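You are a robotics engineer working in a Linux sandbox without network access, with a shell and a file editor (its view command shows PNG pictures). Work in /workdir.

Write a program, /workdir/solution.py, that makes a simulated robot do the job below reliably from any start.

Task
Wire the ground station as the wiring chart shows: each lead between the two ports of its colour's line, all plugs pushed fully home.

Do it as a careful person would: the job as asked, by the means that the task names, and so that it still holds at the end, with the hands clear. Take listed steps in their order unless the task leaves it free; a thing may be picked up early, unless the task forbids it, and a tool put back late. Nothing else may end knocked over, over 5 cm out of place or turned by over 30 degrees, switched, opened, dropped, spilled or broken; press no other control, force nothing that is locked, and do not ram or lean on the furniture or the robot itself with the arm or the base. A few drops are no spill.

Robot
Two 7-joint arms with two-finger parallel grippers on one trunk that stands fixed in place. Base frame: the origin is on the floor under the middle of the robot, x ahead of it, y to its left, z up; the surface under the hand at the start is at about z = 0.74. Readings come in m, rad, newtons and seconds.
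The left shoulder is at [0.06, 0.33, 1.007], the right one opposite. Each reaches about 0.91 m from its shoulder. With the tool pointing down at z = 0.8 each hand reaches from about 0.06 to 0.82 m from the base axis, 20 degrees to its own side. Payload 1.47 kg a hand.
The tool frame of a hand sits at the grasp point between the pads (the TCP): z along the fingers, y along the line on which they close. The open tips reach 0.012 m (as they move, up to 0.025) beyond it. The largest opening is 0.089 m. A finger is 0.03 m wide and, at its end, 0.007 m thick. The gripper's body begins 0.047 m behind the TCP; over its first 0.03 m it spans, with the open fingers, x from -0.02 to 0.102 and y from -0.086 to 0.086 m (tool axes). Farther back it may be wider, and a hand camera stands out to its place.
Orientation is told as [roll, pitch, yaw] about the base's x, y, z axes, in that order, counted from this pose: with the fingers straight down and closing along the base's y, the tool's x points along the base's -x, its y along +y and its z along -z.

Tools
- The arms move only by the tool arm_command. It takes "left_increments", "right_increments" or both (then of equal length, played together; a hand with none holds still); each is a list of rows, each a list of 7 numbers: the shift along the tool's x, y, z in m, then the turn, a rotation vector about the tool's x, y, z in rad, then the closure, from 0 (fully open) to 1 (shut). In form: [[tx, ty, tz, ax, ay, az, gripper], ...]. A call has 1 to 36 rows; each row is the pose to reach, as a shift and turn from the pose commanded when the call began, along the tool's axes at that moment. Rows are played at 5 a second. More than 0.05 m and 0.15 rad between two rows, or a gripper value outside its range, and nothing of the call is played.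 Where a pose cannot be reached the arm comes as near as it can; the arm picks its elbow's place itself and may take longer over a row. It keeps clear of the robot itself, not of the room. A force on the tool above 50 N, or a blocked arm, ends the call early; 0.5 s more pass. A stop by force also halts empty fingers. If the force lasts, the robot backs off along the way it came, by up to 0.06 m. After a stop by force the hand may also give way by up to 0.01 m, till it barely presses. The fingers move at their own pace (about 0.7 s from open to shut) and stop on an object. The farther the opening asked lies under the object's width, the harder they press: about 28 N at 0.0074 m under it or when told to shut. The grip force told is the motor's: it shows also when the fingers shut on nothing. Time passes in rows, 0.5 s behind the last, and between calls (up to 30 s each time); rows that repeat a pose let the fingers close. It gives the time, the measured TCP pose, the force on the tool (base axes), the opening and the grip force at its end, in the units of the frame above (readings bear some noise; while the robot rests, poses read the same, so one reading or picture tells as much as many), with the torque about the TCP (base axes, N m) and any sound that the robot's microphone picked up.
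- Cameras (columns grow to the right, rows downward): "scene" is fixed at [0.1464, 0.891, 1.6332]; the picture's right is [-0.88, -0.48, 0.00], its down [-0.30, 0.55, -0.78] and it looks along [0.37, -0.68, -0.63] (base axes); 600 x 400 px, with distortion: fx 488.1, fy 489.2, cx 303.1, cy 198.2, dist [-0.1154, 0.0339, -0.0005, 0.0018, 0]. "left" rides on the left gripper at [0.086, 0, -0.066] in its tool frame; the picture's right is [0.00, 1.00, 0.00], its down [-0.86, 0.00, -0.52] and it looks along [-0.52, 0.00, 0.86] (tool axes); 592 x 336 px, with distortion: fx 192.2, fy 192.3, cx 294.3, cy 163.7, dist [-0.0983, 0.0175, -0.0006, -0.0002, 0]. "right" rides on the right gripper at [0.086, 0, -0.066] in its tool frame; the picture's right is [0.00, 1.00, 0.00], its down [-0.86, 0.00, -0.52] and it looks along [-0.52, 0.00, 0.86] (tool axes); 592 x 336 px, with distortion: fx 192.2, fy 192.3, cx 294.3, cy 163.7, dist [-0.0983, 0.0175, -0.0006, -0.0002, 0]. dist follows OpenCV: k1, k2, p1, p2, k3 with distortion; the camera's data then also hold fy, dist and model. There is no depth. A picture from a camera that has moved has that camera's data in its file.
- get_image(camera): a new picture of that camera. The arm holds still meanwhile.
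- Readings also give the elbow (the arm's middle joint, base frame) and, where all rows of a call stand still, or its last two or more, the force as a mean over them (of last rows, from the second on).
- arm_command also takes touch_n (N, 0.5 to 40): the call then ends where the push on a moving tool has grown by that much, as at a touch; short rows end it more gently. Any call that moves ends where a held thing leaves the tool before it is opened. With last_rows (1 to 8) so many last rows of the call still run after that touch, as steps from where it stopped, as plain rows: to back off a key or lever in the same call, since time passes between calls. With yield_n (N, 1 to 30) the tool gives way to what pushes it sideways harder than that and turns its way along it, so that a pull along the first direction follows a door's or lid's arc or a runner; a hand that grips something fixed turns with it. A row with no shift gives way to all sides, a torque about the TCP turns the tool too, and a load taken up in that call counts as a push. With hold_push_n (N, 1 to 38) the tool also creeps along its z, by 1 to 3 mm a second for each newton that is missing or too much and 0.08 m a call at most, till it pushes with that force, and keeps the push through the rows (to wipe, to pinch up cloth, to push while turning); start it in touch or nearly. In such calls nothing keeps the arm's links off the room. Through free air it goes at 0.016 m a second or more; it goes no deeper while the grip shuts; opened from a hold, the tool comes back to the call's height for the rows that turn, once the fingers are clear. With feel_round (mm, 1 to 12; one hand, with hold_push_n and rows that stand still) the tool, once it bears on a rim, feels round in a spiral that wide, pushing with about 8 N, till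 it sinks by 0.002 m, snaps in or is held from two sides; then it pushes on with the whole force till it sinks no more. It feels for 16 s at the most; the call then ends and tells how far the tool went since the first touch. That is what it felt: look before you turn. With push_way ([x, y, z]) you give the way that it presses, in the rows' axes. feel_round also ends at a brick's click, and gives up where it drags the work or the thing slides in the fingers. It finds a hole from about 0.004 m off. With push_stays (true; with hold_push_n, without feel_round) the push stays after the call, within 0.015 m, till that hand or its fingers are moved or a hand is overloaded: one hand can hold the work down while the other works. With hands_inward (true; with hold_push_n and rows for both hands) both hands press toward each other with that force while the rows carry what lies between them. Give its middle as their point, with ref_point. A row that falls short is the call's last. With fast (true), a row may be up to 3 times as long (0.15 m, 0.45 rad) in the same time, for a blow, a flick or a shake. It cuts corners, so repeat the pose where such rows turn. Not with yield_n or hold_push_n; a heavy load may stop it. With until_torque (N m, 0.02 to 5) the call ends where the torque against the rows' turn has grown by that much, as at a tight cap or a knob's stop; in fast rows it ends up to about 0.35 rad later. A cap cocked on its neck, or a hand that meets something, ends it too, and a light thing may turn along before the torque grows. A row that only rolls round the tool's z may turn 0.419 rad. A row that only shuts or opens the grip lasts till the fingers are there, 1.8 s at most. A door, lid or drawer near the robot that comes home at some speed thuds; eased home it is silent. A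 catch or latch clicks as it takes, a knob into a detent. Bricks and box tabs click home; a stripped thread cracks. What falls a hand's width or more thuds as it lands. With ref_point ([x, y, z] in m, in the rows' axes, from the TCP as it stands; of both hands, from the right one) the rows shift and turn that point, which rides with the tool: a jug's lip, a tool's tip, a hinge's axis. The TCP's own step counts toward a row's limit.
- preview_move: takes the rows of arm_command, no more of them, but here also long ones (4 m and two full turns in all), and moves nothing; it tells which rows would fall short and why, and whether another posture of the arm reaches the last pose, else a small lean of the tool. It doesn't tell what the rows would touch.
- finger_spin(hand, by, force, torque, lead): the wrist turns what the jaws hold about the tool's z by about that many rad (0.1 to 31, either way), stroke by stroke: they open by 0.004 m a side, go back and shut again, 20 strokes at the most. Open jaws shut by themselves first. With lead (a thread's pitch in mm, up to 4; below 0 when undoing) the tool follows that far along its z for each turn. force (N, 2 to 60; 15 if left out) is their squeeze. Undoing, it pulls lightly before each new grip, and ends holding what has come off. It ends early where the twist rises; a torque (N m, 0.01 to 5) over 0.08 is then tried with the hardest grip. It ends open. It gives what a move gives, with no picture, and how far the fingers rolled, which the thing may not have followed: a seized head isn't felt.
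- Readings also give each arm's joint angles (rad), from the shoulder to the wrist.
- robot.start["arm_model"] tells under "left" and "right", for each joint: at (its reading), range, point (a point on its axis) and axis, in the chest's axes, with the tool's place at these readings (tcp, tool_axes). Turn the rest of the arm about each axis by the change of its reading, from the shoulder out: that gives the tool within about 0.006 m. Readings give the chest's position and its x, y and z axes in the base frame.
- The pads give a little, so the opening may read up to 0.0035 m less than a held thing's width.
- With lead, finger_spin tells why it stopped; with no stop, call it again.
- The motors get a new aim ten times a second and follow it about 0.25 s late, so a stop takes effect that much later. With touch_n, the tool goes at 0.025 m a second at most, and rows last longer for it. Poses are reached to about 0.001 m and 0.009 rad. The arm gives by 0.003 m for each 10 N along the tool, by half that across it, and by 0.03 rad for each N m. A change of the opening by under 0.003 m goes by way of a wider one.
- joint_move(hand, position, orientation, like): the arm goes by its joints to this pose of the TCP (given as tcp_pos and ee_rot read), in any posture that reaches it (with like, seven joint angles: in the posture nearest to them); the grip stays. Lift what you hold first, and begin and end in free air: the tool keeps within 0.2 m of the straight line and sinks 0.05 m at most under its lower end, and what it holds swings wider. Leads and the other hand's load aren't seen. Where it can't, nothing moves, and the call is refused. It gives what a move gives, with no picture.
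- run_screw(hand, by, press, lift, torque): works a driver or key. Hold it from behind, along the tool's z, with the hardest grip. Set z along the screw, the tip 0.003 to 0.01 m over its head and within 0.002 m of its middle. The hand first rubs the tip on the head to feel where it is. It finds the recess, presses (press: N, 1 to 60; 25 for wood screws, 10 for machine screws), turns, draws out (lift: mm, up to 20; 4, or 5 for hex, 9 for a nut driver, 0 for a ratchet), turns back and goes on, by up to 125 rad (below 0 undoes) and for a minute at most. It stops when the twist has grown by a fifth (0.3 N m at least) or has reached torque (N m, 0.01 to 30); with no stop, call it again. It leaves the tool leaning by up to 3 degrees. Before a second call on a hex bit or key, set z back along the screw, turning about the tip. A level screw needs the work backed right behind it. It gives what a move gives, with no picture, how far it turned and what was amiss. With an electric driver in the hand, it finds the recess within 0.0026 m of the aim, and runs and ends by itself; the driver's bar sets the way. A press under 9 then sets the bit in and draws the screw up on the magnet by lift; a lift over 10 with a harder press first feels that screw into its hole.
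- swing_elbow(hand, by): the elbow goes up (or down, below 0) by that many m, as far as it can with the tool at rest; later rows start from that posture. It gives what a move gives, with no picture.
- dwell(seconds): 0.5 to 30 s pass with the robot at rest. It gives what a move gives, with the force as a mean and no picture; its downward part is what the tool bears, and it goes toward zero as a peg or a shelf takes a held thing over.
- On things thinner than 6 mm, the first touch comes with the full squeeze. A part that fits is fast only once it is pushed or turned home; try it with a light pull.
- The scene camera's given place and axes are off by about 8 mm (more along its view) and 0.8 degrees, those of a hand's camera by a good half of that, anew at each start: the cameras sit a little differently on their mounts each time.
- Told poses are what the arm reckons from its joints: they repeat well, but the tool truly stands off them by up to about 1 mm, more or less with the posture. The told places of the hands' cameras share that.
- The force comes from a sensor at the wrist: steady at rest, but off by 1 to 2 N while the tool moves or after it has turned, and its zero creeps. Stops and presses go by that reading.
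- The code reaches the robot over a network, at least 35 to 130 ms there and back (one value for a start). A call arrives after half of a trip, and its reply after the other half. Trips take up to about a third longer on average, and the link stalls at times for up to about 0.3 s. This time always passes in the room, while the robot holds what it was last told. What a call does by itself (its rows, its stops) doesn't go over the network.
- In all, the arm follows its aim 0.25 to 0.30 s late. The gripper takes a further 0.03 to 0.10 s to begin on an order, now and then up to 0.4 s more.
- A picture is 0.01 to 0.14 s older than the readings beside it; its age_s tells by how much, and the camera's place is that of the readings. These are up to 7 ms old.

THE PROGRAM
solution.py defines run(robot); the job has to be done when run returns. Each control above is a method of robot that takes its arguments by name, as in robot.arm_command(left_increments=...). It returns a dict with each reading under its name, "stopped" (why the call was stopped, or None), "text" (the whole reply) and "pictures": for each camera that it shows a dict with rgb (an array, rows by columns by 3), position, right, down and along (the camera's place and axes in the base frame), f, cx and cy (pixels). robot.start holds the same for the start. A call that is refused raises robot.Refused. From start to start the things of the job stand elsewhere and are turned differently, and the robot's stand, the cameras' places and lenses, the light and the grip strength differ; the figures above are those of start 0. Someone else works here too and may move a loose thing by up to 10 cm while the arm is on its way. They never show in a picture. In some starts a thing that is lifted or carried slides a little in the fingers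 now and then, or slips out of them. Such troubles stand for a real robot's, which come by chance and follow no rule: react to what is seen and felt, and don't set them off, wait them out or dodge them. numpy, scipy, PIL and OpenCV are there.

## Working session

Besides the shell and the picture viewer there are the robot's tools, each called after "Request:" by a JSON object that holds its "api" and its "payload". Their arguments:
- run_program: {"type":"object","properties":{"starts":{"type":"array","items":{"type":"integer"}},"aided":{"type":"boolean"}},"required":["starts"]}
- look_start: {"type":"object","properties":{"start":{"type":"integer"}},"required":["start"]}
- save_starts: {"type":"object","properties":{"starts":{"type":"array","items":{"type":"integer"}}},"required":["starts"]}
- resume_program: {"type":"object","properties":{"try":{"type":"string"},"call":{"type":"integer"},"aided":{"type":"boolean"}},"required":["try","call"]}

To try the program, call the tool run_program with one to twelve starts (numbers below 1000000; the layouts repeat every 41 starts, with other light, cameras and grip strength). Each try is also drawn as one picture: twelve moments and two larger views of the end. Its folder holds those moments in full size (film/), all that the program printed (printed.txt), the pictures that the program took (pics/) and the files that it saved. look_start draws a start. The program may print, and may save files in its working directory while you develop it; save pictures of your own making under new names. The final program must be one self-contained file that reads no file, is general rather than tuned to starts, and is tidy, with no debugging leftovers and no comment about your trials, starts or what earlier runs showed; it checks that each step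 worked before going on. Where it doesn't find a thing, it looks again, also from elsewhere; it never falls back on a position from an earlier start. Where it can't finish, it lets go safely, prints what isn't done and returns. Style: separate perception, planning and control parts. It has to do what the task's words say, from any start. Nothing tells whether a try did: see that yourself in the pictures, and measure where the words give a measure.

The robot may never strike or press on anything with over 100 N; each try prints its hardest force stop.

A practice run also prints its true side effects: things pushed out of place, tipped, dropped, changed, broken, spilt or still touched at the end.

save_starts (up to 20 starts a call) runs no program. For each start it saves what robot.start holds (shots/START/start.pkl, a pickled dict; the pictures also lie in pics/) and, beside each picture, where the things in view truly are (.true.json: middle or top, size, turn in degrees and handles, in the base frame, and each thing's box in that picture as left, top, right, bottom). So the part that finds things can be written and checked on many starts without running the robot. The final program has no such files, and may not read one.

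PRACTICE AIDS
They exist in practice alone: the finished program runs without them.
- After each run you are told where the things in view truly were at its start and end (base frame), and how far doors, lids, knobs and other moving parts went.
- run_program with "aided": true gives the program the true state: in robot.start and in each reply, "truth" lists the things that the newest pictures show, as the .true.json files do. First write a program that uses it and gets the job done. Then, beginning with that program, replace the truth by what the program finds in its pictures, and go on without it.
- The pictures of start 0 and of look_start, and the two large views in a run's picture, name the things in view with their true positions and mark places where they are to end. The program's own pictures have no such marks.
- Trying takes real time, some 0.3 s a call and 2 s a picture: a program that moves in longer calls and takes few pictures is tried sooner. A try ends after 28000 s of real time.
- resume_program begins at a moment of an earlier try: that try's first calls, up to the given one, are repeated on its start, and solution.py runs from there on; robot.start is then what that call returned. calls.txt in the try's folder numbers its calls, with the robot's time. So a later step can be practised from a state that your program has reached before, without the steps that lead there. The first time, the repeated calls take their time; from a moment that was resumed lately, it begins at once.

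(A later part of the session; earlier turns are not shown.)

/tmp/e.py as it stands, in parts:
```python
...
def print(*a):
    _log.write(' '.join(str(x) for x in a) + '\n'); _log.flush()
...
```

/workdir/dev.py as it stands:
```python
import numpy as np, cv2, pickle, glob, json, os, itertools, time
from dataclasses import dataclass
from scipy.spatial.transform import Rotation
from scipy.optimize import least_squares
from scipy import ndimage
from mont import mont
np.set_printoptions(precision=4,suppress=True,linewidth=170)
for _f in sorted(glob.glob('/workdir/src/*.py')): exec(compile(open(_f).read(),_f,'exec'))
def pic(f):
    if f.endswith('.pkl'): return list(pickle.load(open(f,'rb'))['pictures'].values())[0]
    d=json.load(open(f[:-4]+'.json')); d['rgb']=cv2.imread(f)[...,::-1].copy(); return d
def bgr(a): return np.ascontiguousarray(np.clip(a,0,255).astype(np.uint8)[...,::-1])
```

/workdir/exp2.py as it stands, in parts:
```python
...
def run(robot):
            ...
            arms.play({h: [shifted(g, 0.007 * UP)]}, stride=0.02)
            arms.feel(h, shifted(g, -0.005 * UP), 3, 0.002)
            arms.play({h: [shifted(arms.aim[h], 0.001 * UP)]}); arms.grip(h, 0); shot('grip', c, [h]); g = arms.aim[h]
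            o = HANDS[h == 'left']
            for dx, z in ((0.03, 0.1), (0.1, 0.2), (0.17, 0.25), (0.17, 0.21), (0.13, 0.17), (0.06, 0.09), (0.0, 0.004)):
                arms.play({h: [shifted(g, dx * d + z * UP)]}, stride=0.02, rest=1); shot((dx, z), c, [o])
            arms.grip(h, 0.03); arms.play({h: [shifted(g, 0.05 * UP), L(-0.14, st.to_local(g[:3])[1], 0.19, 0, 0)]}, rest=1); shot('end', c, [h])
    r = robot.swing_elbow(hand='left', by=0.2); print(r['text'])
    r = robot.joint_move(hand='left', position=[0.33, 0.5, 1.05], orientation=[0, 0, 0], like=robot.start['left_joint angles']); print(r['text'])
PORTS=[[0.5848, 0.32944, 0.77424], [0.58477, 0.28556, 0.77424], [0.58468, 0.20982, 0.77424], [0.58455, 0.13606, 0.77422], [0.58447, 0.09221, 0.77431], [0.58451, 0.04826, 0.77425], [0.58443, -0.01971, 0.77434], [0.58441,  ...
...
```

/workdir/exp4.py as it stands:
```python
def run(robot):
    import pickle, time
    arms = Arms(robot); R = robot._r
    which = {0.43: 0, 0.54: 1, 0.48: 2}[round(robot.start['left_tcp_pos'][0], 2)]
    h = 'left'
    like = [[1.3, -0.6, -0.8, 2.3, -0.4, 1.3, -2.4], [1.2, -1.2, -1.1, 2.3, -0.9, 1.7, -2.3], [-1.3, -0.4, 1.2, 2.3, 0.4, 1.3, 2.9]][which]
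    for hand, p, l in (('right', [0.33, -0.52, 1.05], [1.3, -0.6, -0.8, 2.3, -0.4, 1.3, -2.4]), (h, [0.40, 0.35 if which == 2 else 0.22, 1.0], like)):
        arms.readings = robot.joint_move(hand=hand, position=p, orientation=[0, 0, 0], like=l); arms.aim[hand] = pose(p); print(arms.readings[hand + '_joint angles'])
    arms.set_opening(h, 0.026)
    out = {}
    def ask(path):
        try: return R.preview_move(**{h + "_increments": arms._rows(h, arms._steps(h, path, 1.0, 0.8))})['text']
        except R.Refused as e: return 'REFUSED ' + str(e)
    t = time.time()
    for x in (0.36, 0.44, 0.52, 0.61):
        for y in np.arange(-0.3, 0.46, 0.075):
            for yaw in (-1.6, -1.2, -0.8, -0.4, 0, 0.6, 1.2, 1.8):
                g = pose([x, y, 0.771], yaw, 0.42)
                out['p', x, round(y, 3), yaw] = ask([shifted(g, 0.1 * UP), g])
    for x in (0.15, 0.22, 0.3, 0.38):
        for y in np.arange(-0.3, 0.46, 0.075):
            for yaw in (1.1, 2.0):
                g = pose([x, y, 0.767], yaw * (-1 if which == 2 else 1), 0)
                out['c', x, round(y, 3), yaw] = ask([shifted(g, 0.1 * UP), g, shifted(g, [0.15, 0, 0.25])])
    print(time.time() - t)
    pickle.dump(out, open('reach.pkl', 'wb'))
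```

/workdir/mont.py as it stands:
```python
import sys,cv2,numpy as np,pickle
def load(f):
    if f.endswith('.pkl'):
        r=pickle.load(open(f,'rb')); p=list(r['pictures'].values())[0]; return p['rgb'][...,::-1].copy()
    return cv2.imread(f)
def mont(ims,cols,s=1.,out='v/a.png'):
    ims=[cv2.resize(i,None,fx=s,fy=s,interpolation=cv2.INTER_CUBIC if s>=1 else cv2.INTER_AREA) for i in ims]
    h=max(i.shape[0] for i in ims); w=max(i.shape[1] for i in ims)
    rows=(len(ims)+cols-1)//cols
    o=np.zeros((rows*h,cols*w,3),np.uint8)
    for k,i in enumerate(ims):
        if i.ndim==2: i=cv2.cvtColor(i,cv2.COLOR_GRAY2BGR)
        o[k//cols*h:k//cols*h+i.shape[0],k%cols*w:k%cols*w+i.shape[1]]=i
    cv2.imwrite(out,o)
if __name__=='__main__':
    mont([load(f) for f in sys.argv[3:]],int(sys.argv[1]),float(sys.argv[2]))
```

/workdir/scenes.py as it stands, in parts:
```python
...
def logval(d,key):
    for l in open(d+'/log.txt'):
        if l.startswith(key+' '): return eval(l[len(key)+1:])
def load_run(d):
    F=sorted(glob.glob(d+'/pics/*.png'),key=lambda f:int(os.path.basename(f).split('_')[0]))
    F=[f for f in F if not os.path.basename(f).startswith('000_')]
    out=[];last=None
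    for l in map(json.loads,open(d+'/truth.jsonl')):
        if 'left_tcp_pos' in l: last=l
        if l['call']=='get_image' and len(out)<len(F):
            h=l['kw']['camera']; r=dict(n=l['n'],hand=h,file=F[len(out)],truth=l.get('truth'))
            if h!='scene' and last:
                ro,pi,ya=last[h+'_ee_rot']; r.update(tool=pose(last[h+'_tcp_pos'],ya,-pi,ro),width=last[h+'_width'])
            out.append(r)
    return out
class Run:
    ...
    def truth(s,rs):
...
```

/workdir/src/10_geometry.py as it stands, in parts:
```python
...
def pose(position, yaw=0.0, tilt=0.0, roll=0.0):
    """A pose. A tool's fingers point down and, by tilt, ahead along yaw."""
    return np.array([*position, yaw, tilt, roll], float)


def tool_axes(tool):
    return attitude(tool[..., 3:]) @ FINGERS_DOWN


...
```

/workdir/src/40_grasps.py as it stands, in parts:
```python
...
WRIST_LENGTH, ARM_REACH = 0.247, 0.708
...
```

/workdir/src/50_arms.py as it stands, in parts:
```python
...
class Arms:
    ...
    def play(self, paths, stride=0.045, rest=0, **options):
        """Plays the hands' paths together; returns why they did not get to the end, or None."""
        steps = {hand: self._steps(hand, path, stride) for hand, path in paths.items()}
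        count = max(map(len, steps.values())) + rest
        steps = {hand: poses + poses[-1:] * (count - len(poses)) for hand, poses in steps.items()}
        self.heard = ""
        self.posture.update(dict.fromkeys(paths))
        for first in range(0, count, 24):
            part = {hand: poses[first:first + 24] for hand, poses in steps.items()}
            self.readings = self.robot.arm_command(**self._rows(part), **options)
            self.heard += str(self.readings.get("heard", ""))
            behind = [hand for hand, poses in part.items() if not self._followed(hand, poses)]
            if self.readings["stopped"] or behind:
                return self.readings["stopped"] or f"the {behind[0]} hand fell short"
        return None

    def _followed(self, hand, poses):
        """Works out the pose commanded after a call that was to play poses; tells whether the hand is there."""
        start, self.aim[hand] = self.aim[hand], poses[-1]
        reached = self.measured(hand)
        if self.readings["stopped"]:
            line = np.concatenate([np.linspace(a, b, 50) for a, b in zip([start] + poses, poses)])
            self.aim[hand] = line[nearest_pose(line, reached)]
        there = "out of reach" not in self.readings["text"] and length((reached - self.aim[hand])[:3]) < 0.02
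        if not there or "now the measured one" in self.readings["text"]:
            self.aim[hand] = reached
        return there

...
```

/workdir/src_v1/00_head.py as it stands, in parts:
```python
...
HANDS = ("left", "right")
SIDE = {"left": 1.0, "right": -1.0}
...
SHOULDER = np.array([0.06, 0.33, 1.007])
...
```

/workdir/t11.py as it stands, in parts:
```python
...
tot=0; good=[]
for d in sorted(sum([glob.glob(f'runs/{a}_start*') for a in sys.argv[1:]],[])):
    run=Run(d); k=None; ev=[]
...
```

View /workdir/v/a.png

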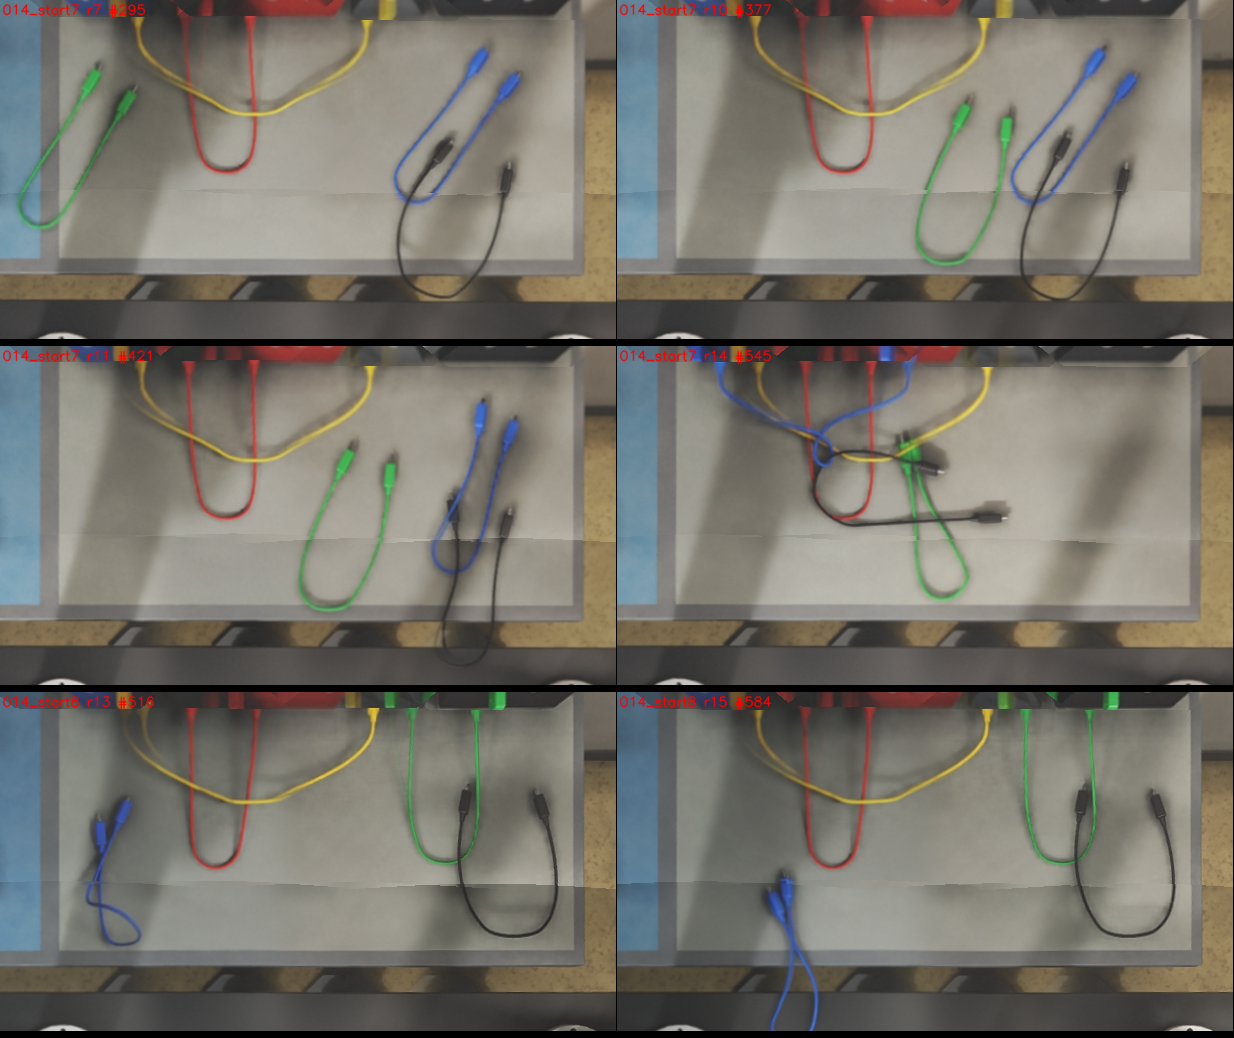

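```bash
cd /workdir; cat > t12.py <<'EOF'
from dev import *
import sys
rows=[]
for d in sorted(sum([glob.glob(f'runs/{a}_start*') for a in sys.argv[1:]],[])):
    short={int(l.split()[0][1:]):l[l.find('(row'):][:70] for l in open(d+'/log.txt') if ' arm t=' in l and 'out of reach' in l}
    last={}
    for l in map(json.loads,open(d+'/truth.jsonl')):
        if 'left_joint angles' not in l: continue
        for h in HANDS:
            q=np.array(l[h+'_joint angles']); ro,pi,ya=l[h+'_ee_rot']; t=pose(l[h+'_tcp_pos'],ya,-pi,ro)
            if h in last and abs(q-last[h]).max()>0.02 and l['call']=='arm_command':
                w=(t[:3]-WRIST_LENGTH*tool_axes(t)[:,2])*[1,SIDE[h],1]-SHOULDER
                rows.append(np.r_[SIDE[h],w,q,t[3:5],l['n'] in short])
                if l['n'] in short: print(d[5:],l['n'],h,t[:5].round(2),'w',w.round(2),q.round(1),short[l['n']].strip())
            last[h]=q
R=np.array(rows); im=np.full((500,1240,3),255,np.uint8)
for r in R:
    c=(0,0,255) if r[-1] else (0,150,255) if abs(r[5])<0.15 else (200,0,200) if abs(r[4])>2.5 else (180,180,180)
    p=(int((200 if r[0]>0 else 800)-r[2]*600),int(450-r[1]*600)); cv2.circle(im,p,4 if r[-1] else 2,c,-1 if c[0]!=180 else 1)
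for x in (200,800):
    for rad in (0.25,0.3,0.35): cv2.circle(im,(x,450),int(rad*600),(0,160,0),1)
cv2.imwrite('v/a.png',im)
EOF
python3 t12.py 013 014
```

```text
013_start0 543 right [ 0.52  0.17  0.86 -1.04  0.42] w [ 0.41 -0.59  0.08] [ 1.1  1.3 -0.5  0.4  0.   1.6 -1.2] (row 3: the arm is stretched; short by 0.041 m and 0.0 rad)
013_start0 545 right [ 0.5   0.19  0.84 -1.04  0.42] w [ 0.38 -0.61  0.06] [ 1.1  1.3 -0.4  0.4  0.   1.6 -1.2] (row 2: the arm is stretched; short by 0.039 m and 0.0 rad)
013_start2 675 right [ 0.18  0.25  0.77 -1.65 -0.  ] w [ 0.12 -0.58  0.01] [ 1.6  0.7 -0.3  1.7  0.2  0.8 -0.3] (row 8: the arm would meet the robot's body; short by 0.003 m and 0.0
013_start2 698 right [ 0.18  0.25  0.77 -1.57 -0.  ] w [ 0.12 -0.58  0.01] [ 1.6  0.7 -0.3  1.7  0.2  0.8 -0.4] (row 10: the arm would meet the robot's body; short by 0.005 m and 0.0
013_start4 658 left [ 0.42  0.25  0.79 -0.4   0.42] w [ 0.27 -0.04  0.01] [ 2.6 -0.  -2.7  2.8 -1.1 -0.2 -2.6] (row 2: the arm can't take that pose from this posture; short by 0.013
014_start1 80 left [0.19 0.19 0.76 1.32 0.  ] w [ 0.13 -0.14  0.  ] [ 1.6 -1.  -1.3  3.1 -1.3  1.  -0.2] (row 9: the arm would meet the robot's body; short by 0.005 m and 0.0
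014_start14 531 left [ 0.41  0.19  0.77 -0.51  0.41] w [ 0.26 -0.09 -0.01] [ 3.1 -0.1 -2.8  2.9 -0.3 -0.2 -3.1] (row 8: joint 1, 7 at its end (1 is at the shoulder); short by 0.005 m
014_start14 532 left [ 0.41  0.19  0.79 -0.5   0.42] w [ 0.26 -0.09  0.01] [ 2.7 -0.  -2.6  2.8 -0.9 -0.2 -2.6] (row 1: the arm can't take that pose from this posture; short by 0.017
014_start16 1084 left [ 0.42 -0.11  0.93 -1.49  0.01] w [ 0.36 -0.44  0.17] [ 3.1 -1.3 -1.4  1.6 -1.3  1.7 -3.1] (row 5: joint 1, 7 at its end (1 is at the shoulder); short by 0.019 m
014_start43 599 right [ 0.18  0.04  0.77 -2.04  0.  ] w [ 0.12 -0.37  0.01] [ 1.2  0.2  0.   2.5 -0.   0.5  0.2] (row 8: the arm would meet the robot's body; short by 0.003 m and 0.0
014_start43 881 right [ 0.18  0.25  0.77 -1.55 -0.  ] w [ 0.12 -0.58  0.01] [ 1.6  0.7 -0.3  1.7  0.2  0.8 -0.4] (row 9: the arm would meet the robot's body; short by 0.004 m and 0.0
014_start8 253 right [ 0.18  0.12  0.76 -1.57 -0.  ] w [ 0.12 -0.45  0.  ] [ 1.5  0.3 -0.2  2.3  0.1  0.5 -0.3] (row 10: the arm would meet the robot's body; short by 0.003 m and 0.0
014_start8 762 left [0.33 0.3  0.83 0.12 0.42] w [ 0.17 -0.05  0.05] [ 0.7 -0.9 -0.8  3.1 -1.3  0.7 -2. ] (row 3: the arm would meet the robot's body; short by 0.028 m and 0.0
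014_start9 437 right [ 0.45 -0.31  0.8   0.1   0.42] w [ 0.29 -0.01  0.01] [ 2.7 -0.  -2.9  2.8 -0.6 -0.2 -2.8] (row 2: the arm can't take that pose from this posture; short by 0.018
```

View /workdir/v/a.png

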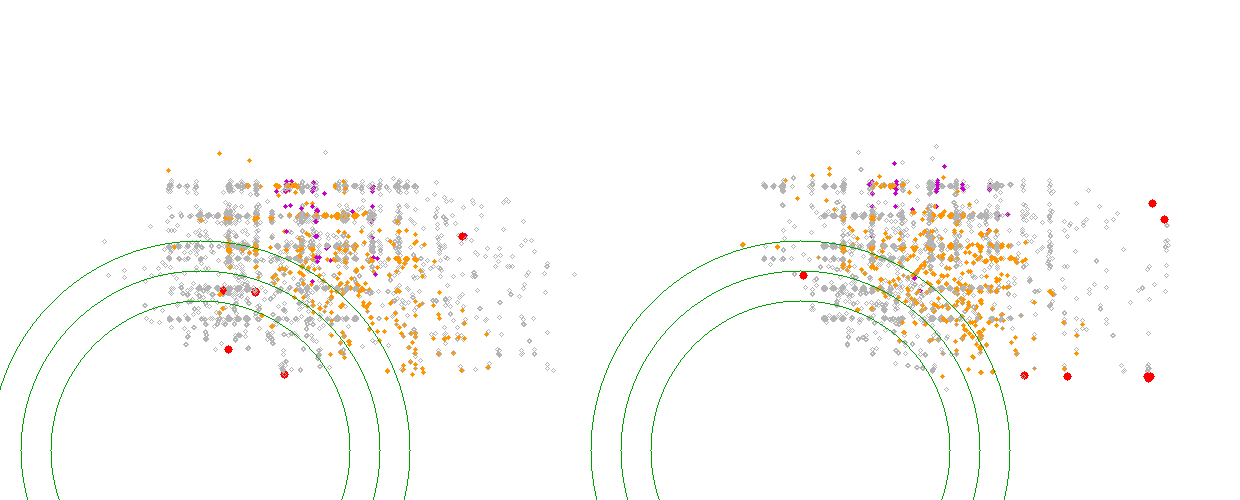

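```bash
cd /workdir && wc -l src/*.py && cat src/00_head.py src/10_geometry.py src/40_grasps.py
```

```text
   41 src/00_head.py
  149 src/10_geometry.py
  103 src/20_ports.py
   42 src/25_chart.py
  197 src/30_leads.py
  159 src/35_cables.py
  210 src/40_grasps.py
  203 src/45_order.py
  159 src/50_arms.py
   85 src/60_looking.py
  144 src/70_handling.py
  126 src/80_job.py
 1618 total
"""Wires the ground station: reads the chart, then plugs each lead into the ports of its colour.

Once the ports are found, all places are told in the station's frame: its origin lies on the table
under the middle of the row of ports, x points into the ports, y to the left and z up.
"""

from collections import Counter
from dataclasses import dataclass, field
from itertools import combinations, permutations, product

import cv2
import numpy as np
from scipy.ndimage import gaussian_filter1d
from scipy.optimize import least_squares
from scipy.signal import find_peaks
from scipy.sparse import coo_matrix
from scipy.sparse.csgraph import connected_components, dijkstra
from scipy.spatial import cKDTree
from scipy.spatial.transform import Rotation

# The equipment, in metres.
TOLD_TABLE = 0.74
MAT_DEPTH, MAT_HALF_WIDTH = 0.33, 0.33
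PORT_COUNT, PORT_HEIGHT = 10, 0.034
RING_RADIUS, HOLE_RADIUS = 0.008, 0.0038
DEVICE_HEIGHT = 0.17
CHART_DISTANCE = 0.24
BODY_LENGTH, BODY_WIDTH = 0.030, 0.012
CABLE_LENGTH, CABLE_RADIUS = 0.386, 0.002
COLOURS = ("red", "yellow", "green", "blue", "black")
HUES = {"red": -0.02, "yellow": 0.98, "green": 2.34, "blue": -2.41}
SATURATIONS = {"red": 0.56, "yellow": 0.57, "green": 0.47, "blue": 0.52}
PIN_LENGTH = {"red": 0.010, "blue": 0.010, "black": 0.010, "yellow": 0.014, "green": 0.014}

# The robot.
HANDS = ("left", "right")
SIDE = {"left": 1.0, "right": -1.0}
OTHER = {"left": "right", "right": "left"}
SHOULDER = np.array([0.06, 0.33, 1.007])
FULL_OPENING, WORK_OPENING = 0.0888, 0.023
FINGER_REACH, FINGER_HALF_WIDTH, FINGER_THICKNESS = 0.0255, 0.015, 0.007
# ============================================================================ geometry

AHEAD, LEFT, UP = np.eye(3)
FINGERS_DOWN = np.diag([-1.0, 1.0, -1.0])


def length(vectors):
    return np.linalg.norm(vectors, axis=-1)


def unit(vectors):
    return vectors / np.maximum(length(vectors), 1e-12)[..., None]


def wrapped(angle):
    return (angle + np.pi) % (2 * np.pi) - np.pi


def heading(yaw):
    return np.array([np.cos(yaw), np.sin(yaw), 0.0])


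def bearing(vector):
    return np.arctan2(vector[1], vector[0])


def attitude(angles):
    """The axes, as columns, of something turned by [yaw, tilt, roll]; tilt raises its front."""
    return Rotation.from_euler("ZYX", np.asarray(angles) * [1, -1, 1]).as_matrix()


def pose(position, yaw=0.0, tilt=0.0, roll=0.0):
    """A pose. A tool's fingers point down and, by tilt, ahead along yaw."""
    return np.array([*position, yaw, tilt, roll], float)


def tool_axes(tool):
    return attitude(tool[..., 3:]) @ FINGERS_DOWN


def shifted(tool, shift):
    return tool + np.r_[shift, 0, 0, 0]


def at_height(tool, height):
    return shifted(tool, (height - tool[2]) * UP)


def held_back(tool, distance):
    """The pose, drawn back if it is nearer to the ports than that."""
    return shifted(tool, min(0, -distance - tool[0]) * AHEAD)


def pose_carrying(offset, point, yaw, tilt):
    """The tool pose that brings the point at offset (tool axes) to point."""
    tool = pose(point, yaw, tilt)
    return shifted(tool, -tool_axes(tool) @ offset)


def nearest_pose(poses, tool):
    return length((np.array(poses) - tool) * [1, 1, 1, 0.05, 0.05, 0.05]).argmin()


def distances(points, others):
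    """How far each point lies from the nearest of the others."""
    return cKDTree(others).query(points)[0] if len(others) else np.full(np.shape(points)[:-1], np.inf)


def run_along(line):
    return np.r_[0, np.cumsum(length(np.diff(line, axis=0)))]


def resampled(line, count):
    """So many points, evenly spaced along a line through the given ones."""
    run = run_along(line)
    return np.column_stack([np.interp(np.linspace(0, run[-1], count), run, axis) for axis in np.transpose(line)])


def main_direction(points):
    return np.linalg.svd(points - points.mean(0), full_matrices=False)[2][0]


class Frame:
    """A level frame, given by its origin and yaw in the robot's base frame."""

    def __init__(self, origin=(0, 0, 0), yaw=0.0):
        self.origin, self.yaw, self.axes = np.array(origin, float), yaw, attitude([yaw, 0, 0])

    def to_base(self, points):
        return self.origin + np.asarray(points) @ self.axes.T

    def from_base(self, points):
        return (np.asarray(points) - self.origin) @ self.axes


class View:
    """A hand camera's picture; mount is the camera's offset (shift, turn) from its told place."""

    def __init__(self, picture, tool, frame, mount):
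        self.rgb = np.asarray(picture["rgb"], np.float32)
        self.tool = tool
        self.focal = np.array([picture["f"], picture.get("fy", picture["f"])])
        self.centre = np.array([picture["cx"], picture["cy"]])
        self.dist = np.array(picture.get("dist", np.zeros(5)), float)
        axes = np.column_stack([picture["right"], picture["down"], picture["along"]])
        self.told_axes = frame.axes.T @ Rotation.from_matrix(axes).as_matrix()
        self.told_position = frame.from_base(picture["position"])
        self.remount(mount)

    def remount(self, mount):
        self.position = self.told_position + self.told_axes @ mount[:3]
        self.axes = self.told_axes @ Rotation.from_rotvec(mount[3:]).as_matrix()

    def _distorted(self, flat):
        k1, k2, p1, p2, k3 = self.dist
        x, y = flat[..., 0], flat[..., 1]
        r2 = x * x + y * y
        gain = 1 + r2 * (k1 + r2 * (k2 + r2 * k3))
        return np.stack([x * gain + 2 * p1 * x * y + p2 * (r2 + 2 * x * x),
                         y * gain + p1 * (r2 + 2 * y * y) + 2 * p2 * x * y], -1)

    def project(self, points):
        local = (np.asarray(points) - self.position) @ self.axes
        flat = np.clip(local[..., :2] / np.maximum(local[..., 2:], 1e-6), -3, 3)
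        return self._distorted(flat) * self.focal + self.centre

    def rays(self, pixels):
        seen = (np.asarray(pixels, float) - self.centre) / self.focal
        flat = seen.copy()
        for _ in range(20):
            flat += 0.9 * (seen - self._distorted(flat))
        return unit(np.concatenate([flat, np.ones_like(flat[..., :1])], -1) @ self.axes.T)

    def on_level(self, pixels, height):
        rays = self.rays(pixels)
        return self.position + rays * (height - self.position[2]) / np.minimum(rays[..., 2:], -1e-3)

    def pixel_size(self, points):
        return (points - self.position) @ self.axes[:, 2] / self.focal[0]

    def inside(self, pixels):
        return ((pixels >= 0) & (pixels <= np.array(self.rgb.shape[1::-1]) - 1)).all(-1)


def sample(image, pixels, outside=0.0):
    """The values of an image at an array of pixels, which has at least two axes besides the last."""
    table = pixels.reshape(len(pixels), -1, 2).astype(np.float32)
    values = cv2.remap(image, table, None, cv2.INTER_LINEAR, borderValue=[outside] * 4)
    return values.reshape(pixels.shape[:-1] + image.shape[2:])
# ============================================================================ planning: grasps and paths

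TILT = 0.42
HOLD = pose_carrying([FINGER_HALF_WIDTH, 0, FINGER_REACH], [-0.0164, 0, -0.005], 0, TILT)[:3]
HAND_CORNERS = np.array([(x, side * y, z) for side in (1, -1) for x, y, z in (
    (-0.015, 0.019, 0.0255), (0.015, 0.019, 0.0255), (-0.02, 0.075, -0.047), (0.02, 0.075, -0.047),
    (-0.058, 0.035, -0.065), (0.102, 0.04, -0.047))])
WRIST_LENGTH, ARM_REACH = 0.247, 0.708
HANGING_LENGTH, LIFTING_OFFSET = 0.25, 0.042


@dataclass
class CableGrasp:
    """A grasp across a cable: run is how far along it from its middle, inward points into the lead's loop."""
    point: np.ndarray
    inward: float
    run: float = 0.0

    @property
    def offset(self):
        return abs(self.run)

    @property
    def cost(self):
        return 15 * max(self.offset - 0.015, 0) if self.offset < LIFTING_OFFSET else 1 + 4 * self.offset

    def tool(self, side):
        return pose(self.point + (FINGER_REACH - CABLE_RADIUS) * UP, wrapped(self.inward + side * np.pi / 2))


def within_reach(frame, hand, tool, leeway=0.0):
    """A quick estimate, for planning, of whether a hand can take a pose."""
    tip, wrist = frame.to_base([tool[:3], tool[:3] - WRIST_LENGTH * tool_axes(tool)[:, 2]]) * [1, SIDE[hand], 1]
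    return max(length(wrist - SHOULDER) - ARM_REACH, 0.19 - tip[0], 0.18 - length((tip - SHOULDER)[:2])) < leeway


def clear_of_devices(tool):
    return (tool[0] + HAND_CORNERS @ tool_axes(tool)[0]).max() < -0.003


def clearance(tool, balls):
    """How far the fingers, the slot between them and the camera stay from the balls."""
    x, y, z = ((balls[:, :3] - tool[:3]) @ tool_axes(tool)).T
    fingers = np.max([np.abs(x) - FINGER_HALF_WIDTH, np.abs(y) - WORK_OPENING / 2 - FINGER_THICKNESS,
                      z - FINGER_REACH - 0.002], 0)
    camera = np.max([np.abs(x - 0.06) - 0.045, np.abs(y) - 0.035, z + 0.047], 0)
    return np.min(np.minimum(fingers, camera) - balls[:, 3], initial=np.inf)


def plug_grasp(plug_pose):
    """The tool pose that holds a plug at this pose."""
    yaw, pitch = plug_pose[3:5]
    return pose(plug_pose[:3] + attitude([yaw, pitch, 0]) @ HOLD, yaw, TILT + pitch)


def resting(plug):
    """A loose plug's pose, without the error in height and pitch where it plainly lies flat."""
    x, y, z, yaw, pitch, _ = plug.pose
    if z < BODY_WIDTH / 2 + 0.0015 and abs(pitch) < 0.07:
        return pose([x, y, BODY_WIDTH / 2], yaw)
    return pose([x, y, max(z, (BODY_WIDTH + BODY_LENGTH * abs(pitch)) / 2)], yaw, pitch)


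def hindrances(plug, lead, leads):
    """What keeps the fingers from a plug: the colours of leads, and "devices"."""
    tool = plug_grasp(resting(plug))
    found = set() if clear_of_devices(tool) else {"devices"}
    for other in leads:
        balls = other.balls()
        if other is lead:
            balls = balls[distances(balls[:, :2], plug.along(np.linspace(-0.04, 0.02, 13))[:, :2]) > 0.007]
        if clearance(tool, balls) < 0.0005:
            found.add(other.colour)
    return found


def winding(line):
    """Above zero where a line runs anticlockwise, seen from above."""
    return np.cross(line - line[0], np.roll(line, -1, 0) - line[0])[:, 2].sum()


def balls_of_others(lead, leads):
    return np.concatenate([np.empty((0, 4))] + [other.balls() for other in leads if other is not lead])


def cable_grasps(lead, leads):
    """The grasps with room for the fingers along a lead's cable, the nearest to its middle first."""
    line, own, others = lead.line, lead.balls(), balls_of_others(lead, leads)
    grasps = []
    for index in range(8, LINE_POINTS - 8, 2):
        point = np.minimum(line[index - 5:index + 6].mean(0), [0, 1, CABLE_RADIUS])
        inward = bearing(line[index + 5] - line[index - 5]) + np.copysign(np.pi / 2, winding(line))
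        grasp = CableGrasp(point, inward, (index / (LINE_POINTS - 1) - 0.5) * CABLE_LENGTH)
        balls = np.r_[others, np.delete(own, np.s_[max(index - 12, 0):min(index + 13, LINE_POINTS)], 0)]
        balls[:, 2] = np.maximum(balls[:, 2], point[2])
        if clearance(grasp.tool(1), balls) > 0.002 and any(clear_of_devices(grasp.tool(side)) for side in (1, -1)):
            grasps.append(grasp)
    return sorted(grasps, key=lambda grasp: grasp.offset)


def hoist_path(lead, grasp, side):
    """The way on which the hand peels a lead off the table until it hangs clear, without dragging its plugs."""
    forward, height = (lead.line[[0, -1]].mean(0) - grasp.point) * [1, 1, 0], HANGING_LENGTH + grasp.offset
    return [shifted(grasp.tool(side), along * forward + up * height * UP)
            for along, up in ((0.18, 0.4), (0.59, 0.8), (1, 1), (0.9, 1.16))]


def laying_path(grasp, side, spot):
    """The way on which the hand lays a hanging lead down, plugs first, to end at the spot."""
    yaw = grasp.tool(side)[3]
    end = pose(spot[:3] + (FINGER_REACH + 0.004) * UP, yaw + wrapped(spot[3] + side * np.pi / 2 - yaw))
    scale = 1 + grasp.offset / HANGING_LENGTH
    forward = heading(spot[3]) * min(0.17 * scale, (-0.09 - spot[0]) / np.cos(spot[3]))
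    return [shifted(end, along * forward + up * scale * UP) for along, up in (
        (0.9, 0.285), (1, 0.245), (1, 0.205), (0.76, 0.165), (0.35, 0.085), (0.04, 0.012), (0, 0))]


def hopping_path(grasp, side, place, turn, height):
    """The way on which the hand takes a piece of cable to a place nearby, while the rest stays on the table."""
    start = grasp.tool(side)
    end = pose([*place[:2], FINGER_REACH + 0.004], start[3] + turn)
    return [at_height(start, end[2] + height), shifted(end, height * UP), shifted(end, 0.012 * UP), end]


def roomy_place(places, piece, lead, leads, wanted):
    """Of the places near the wanted one, that which leaves the most room around piece (points about the place)."""
    room = distances(places[:, None, :2] + piece[:, :2], balls_of_others(lead, leads)[:, :2]).min(1)
    return places[np.argmax(np.minimum(room, 0.04) - 0.15 * length(places - wanted))]


def nudge_shift(lead, leads):
    """A short shift of a lead that frees the middle of its cable and keeps it on the mat."""
    shifts = np.array([distance * heading(yaw) for distance in (0.035, 0.05, 0.07, 0.1)
                       for yaw in np.arange(0, 2 * np.pi, np.pi / 12)])
    moved = lead.balls()[:, :3] + shifts[:, None]
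    astray = (~on_mat(moved, 0.01) | (moved[..., 0] > -0.02)).sum(1)
    middle = lead.line[LINE_POINTS // 2 - 5:LINE_POINTS // 2 + 6]
    return roomy_place(shifts[astray == astray.min()], middle, lead, leads, 0)


def free_place(lead, leads, plug, seat, frame):
    """A place for the loose plug of a half wired lead, from which one hand can plug it in; None if there is none."""
    port, partner = lead.ports[seat], lead.ports[1 - seat]
    places = [np.array([x, y, BODY_WIDTH / 2]) for x in np.arange(-0.22, -0.07, 0.015)
              for y in port[1] + np.arange(-0.2, 0.2, 0.01)]
    places = [place for place in places if on_mat(place, -0.02) and length(place - partner) < 0.68 * CABLE_LENGTH
              and (place - partner)[1] / (port - partner)[1] > 0.4
              and any(all(within_reach(frame, hand, plug_grasp(pose(end))) for end in (place, port)) for hand in HANDS)]
    if not places:
        return None
    wanted = (plug.pose[:3] + port - 0.1 * AHEAD) / 2
    return roomy_place(np.array(places), np.outer([-0.03, 0, 0.02], AHEAD), lead, leads, wanted)


def nearest_hands(frame, point):
    return sorted(HANDS, key=lambda hand: -SIDE[hand] * frame.to_base(point)[1])


def cable_options(frame, grasps, onward):
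    """The ways (hand, path) to take one of the grasps and go on along onward(grasp, side), the best first."""
    options = []
    for number, grasp in enumerate(grasps[:7:3]):
        for rank, hand in enumerate(nearest_hands(frame, (grasp.point + onward(grasp, 1)[-1][:3]) / 2)):
            for side in (1, -1):
                path = [shifted(grasp.tool(side), 0.07 * UP), grasp.tool(side)] + onward(grasp, side)
                if (clear_of_devices(path[1]) and clear_of_devices(path[-1])
                        and all(within_reach(frame, hand, tool, 0.015) for tool in path)):
                    options.append((number + 2 * rank + 4 * (side != SIDE[hand]), hand, path))
    return [option[1:] for option in sorted(options, key=lambda option: option[0])]


def shift_options(frame, lead, leads, spot):
    """The ways to lift a lead by the middle of its cable, carry it hanging and lay it down at spot."""
    return cable_options(frame, [grasp for grasp in cable_grasps(lead, leads) if grasp.offset < LIFTING_OFFSET],
                         lambda grasp, side: hoist_path(lead, grasp, side) + laying_path(grasp, side, spot))


def handy_grasps(frame, lead, leads):
    return [grasp for grasp in cable_grasps(lead, leads)
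            if on_mat(grasp.point, 0.01) and any(within_reach(frame, hand, grasp.tool(1)) for hand in HANDS)]


def nudge_options(frame, lead, leads):
    """The ways to draw a lead aside so that it can be lifted by its middle."""
    shift = nudge_shift(lead, leads)
    return cable_options(frame, handy_grasps(frame, lead, leads),
                         lambda grasp, side: hopping_path(grasp, side, grasp.point + shift, 0, 0.02))


def freeing_options(frame, lead, leads, plug, seat):
    """The ways to take a plug that cannot go straight to its port to a better place, by the cable behind it."""
    place = free_place(lead, leads, plug, seat, frame)
    if place is None:
        return []

    def onward(grasp, side):
        rest = CABLE_LENGTH / 2 - grasp.run + 0.02
        return hopping_path(grasp, side, place - rest * AHEAD, -bearing(plug.pose[:3] - grasp.point), 0.02 + rest)

    grasps = [grasp for grasp in handy_grasps(frame, lead, leads) if grasp.run > 0 and all(
        length(tool[:3] - lead.plugs[0].tail) < 0.9 * (CABLE_LENGTH / 2 + grasp.run) for tool in onward(grasp, 1))]
    return cable_options(frame, sorted(grasps, key=lambda grasp: -grasp.run), onward)


def plug_options(frame, plug, port):
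    """The ways (hand, path) to take a loose plug to a port."""
    start, end = plug_grasp(resting(plug)), plug_grasp(pose(port - 0.01 * AHEAD))
    return [(hand, [shifted(start, 0.09 * UP), start, at_height(start, 0.095), at_height(end, 0.095), end])
            for hand in nearest_hands(frame, (start[:3] + port) / 2 + 0.1 * start[3] * LEFT)
            if within_reach(frame, hand, start, 0.015) and within_reach(frame, hand, end, 0.015)]
```

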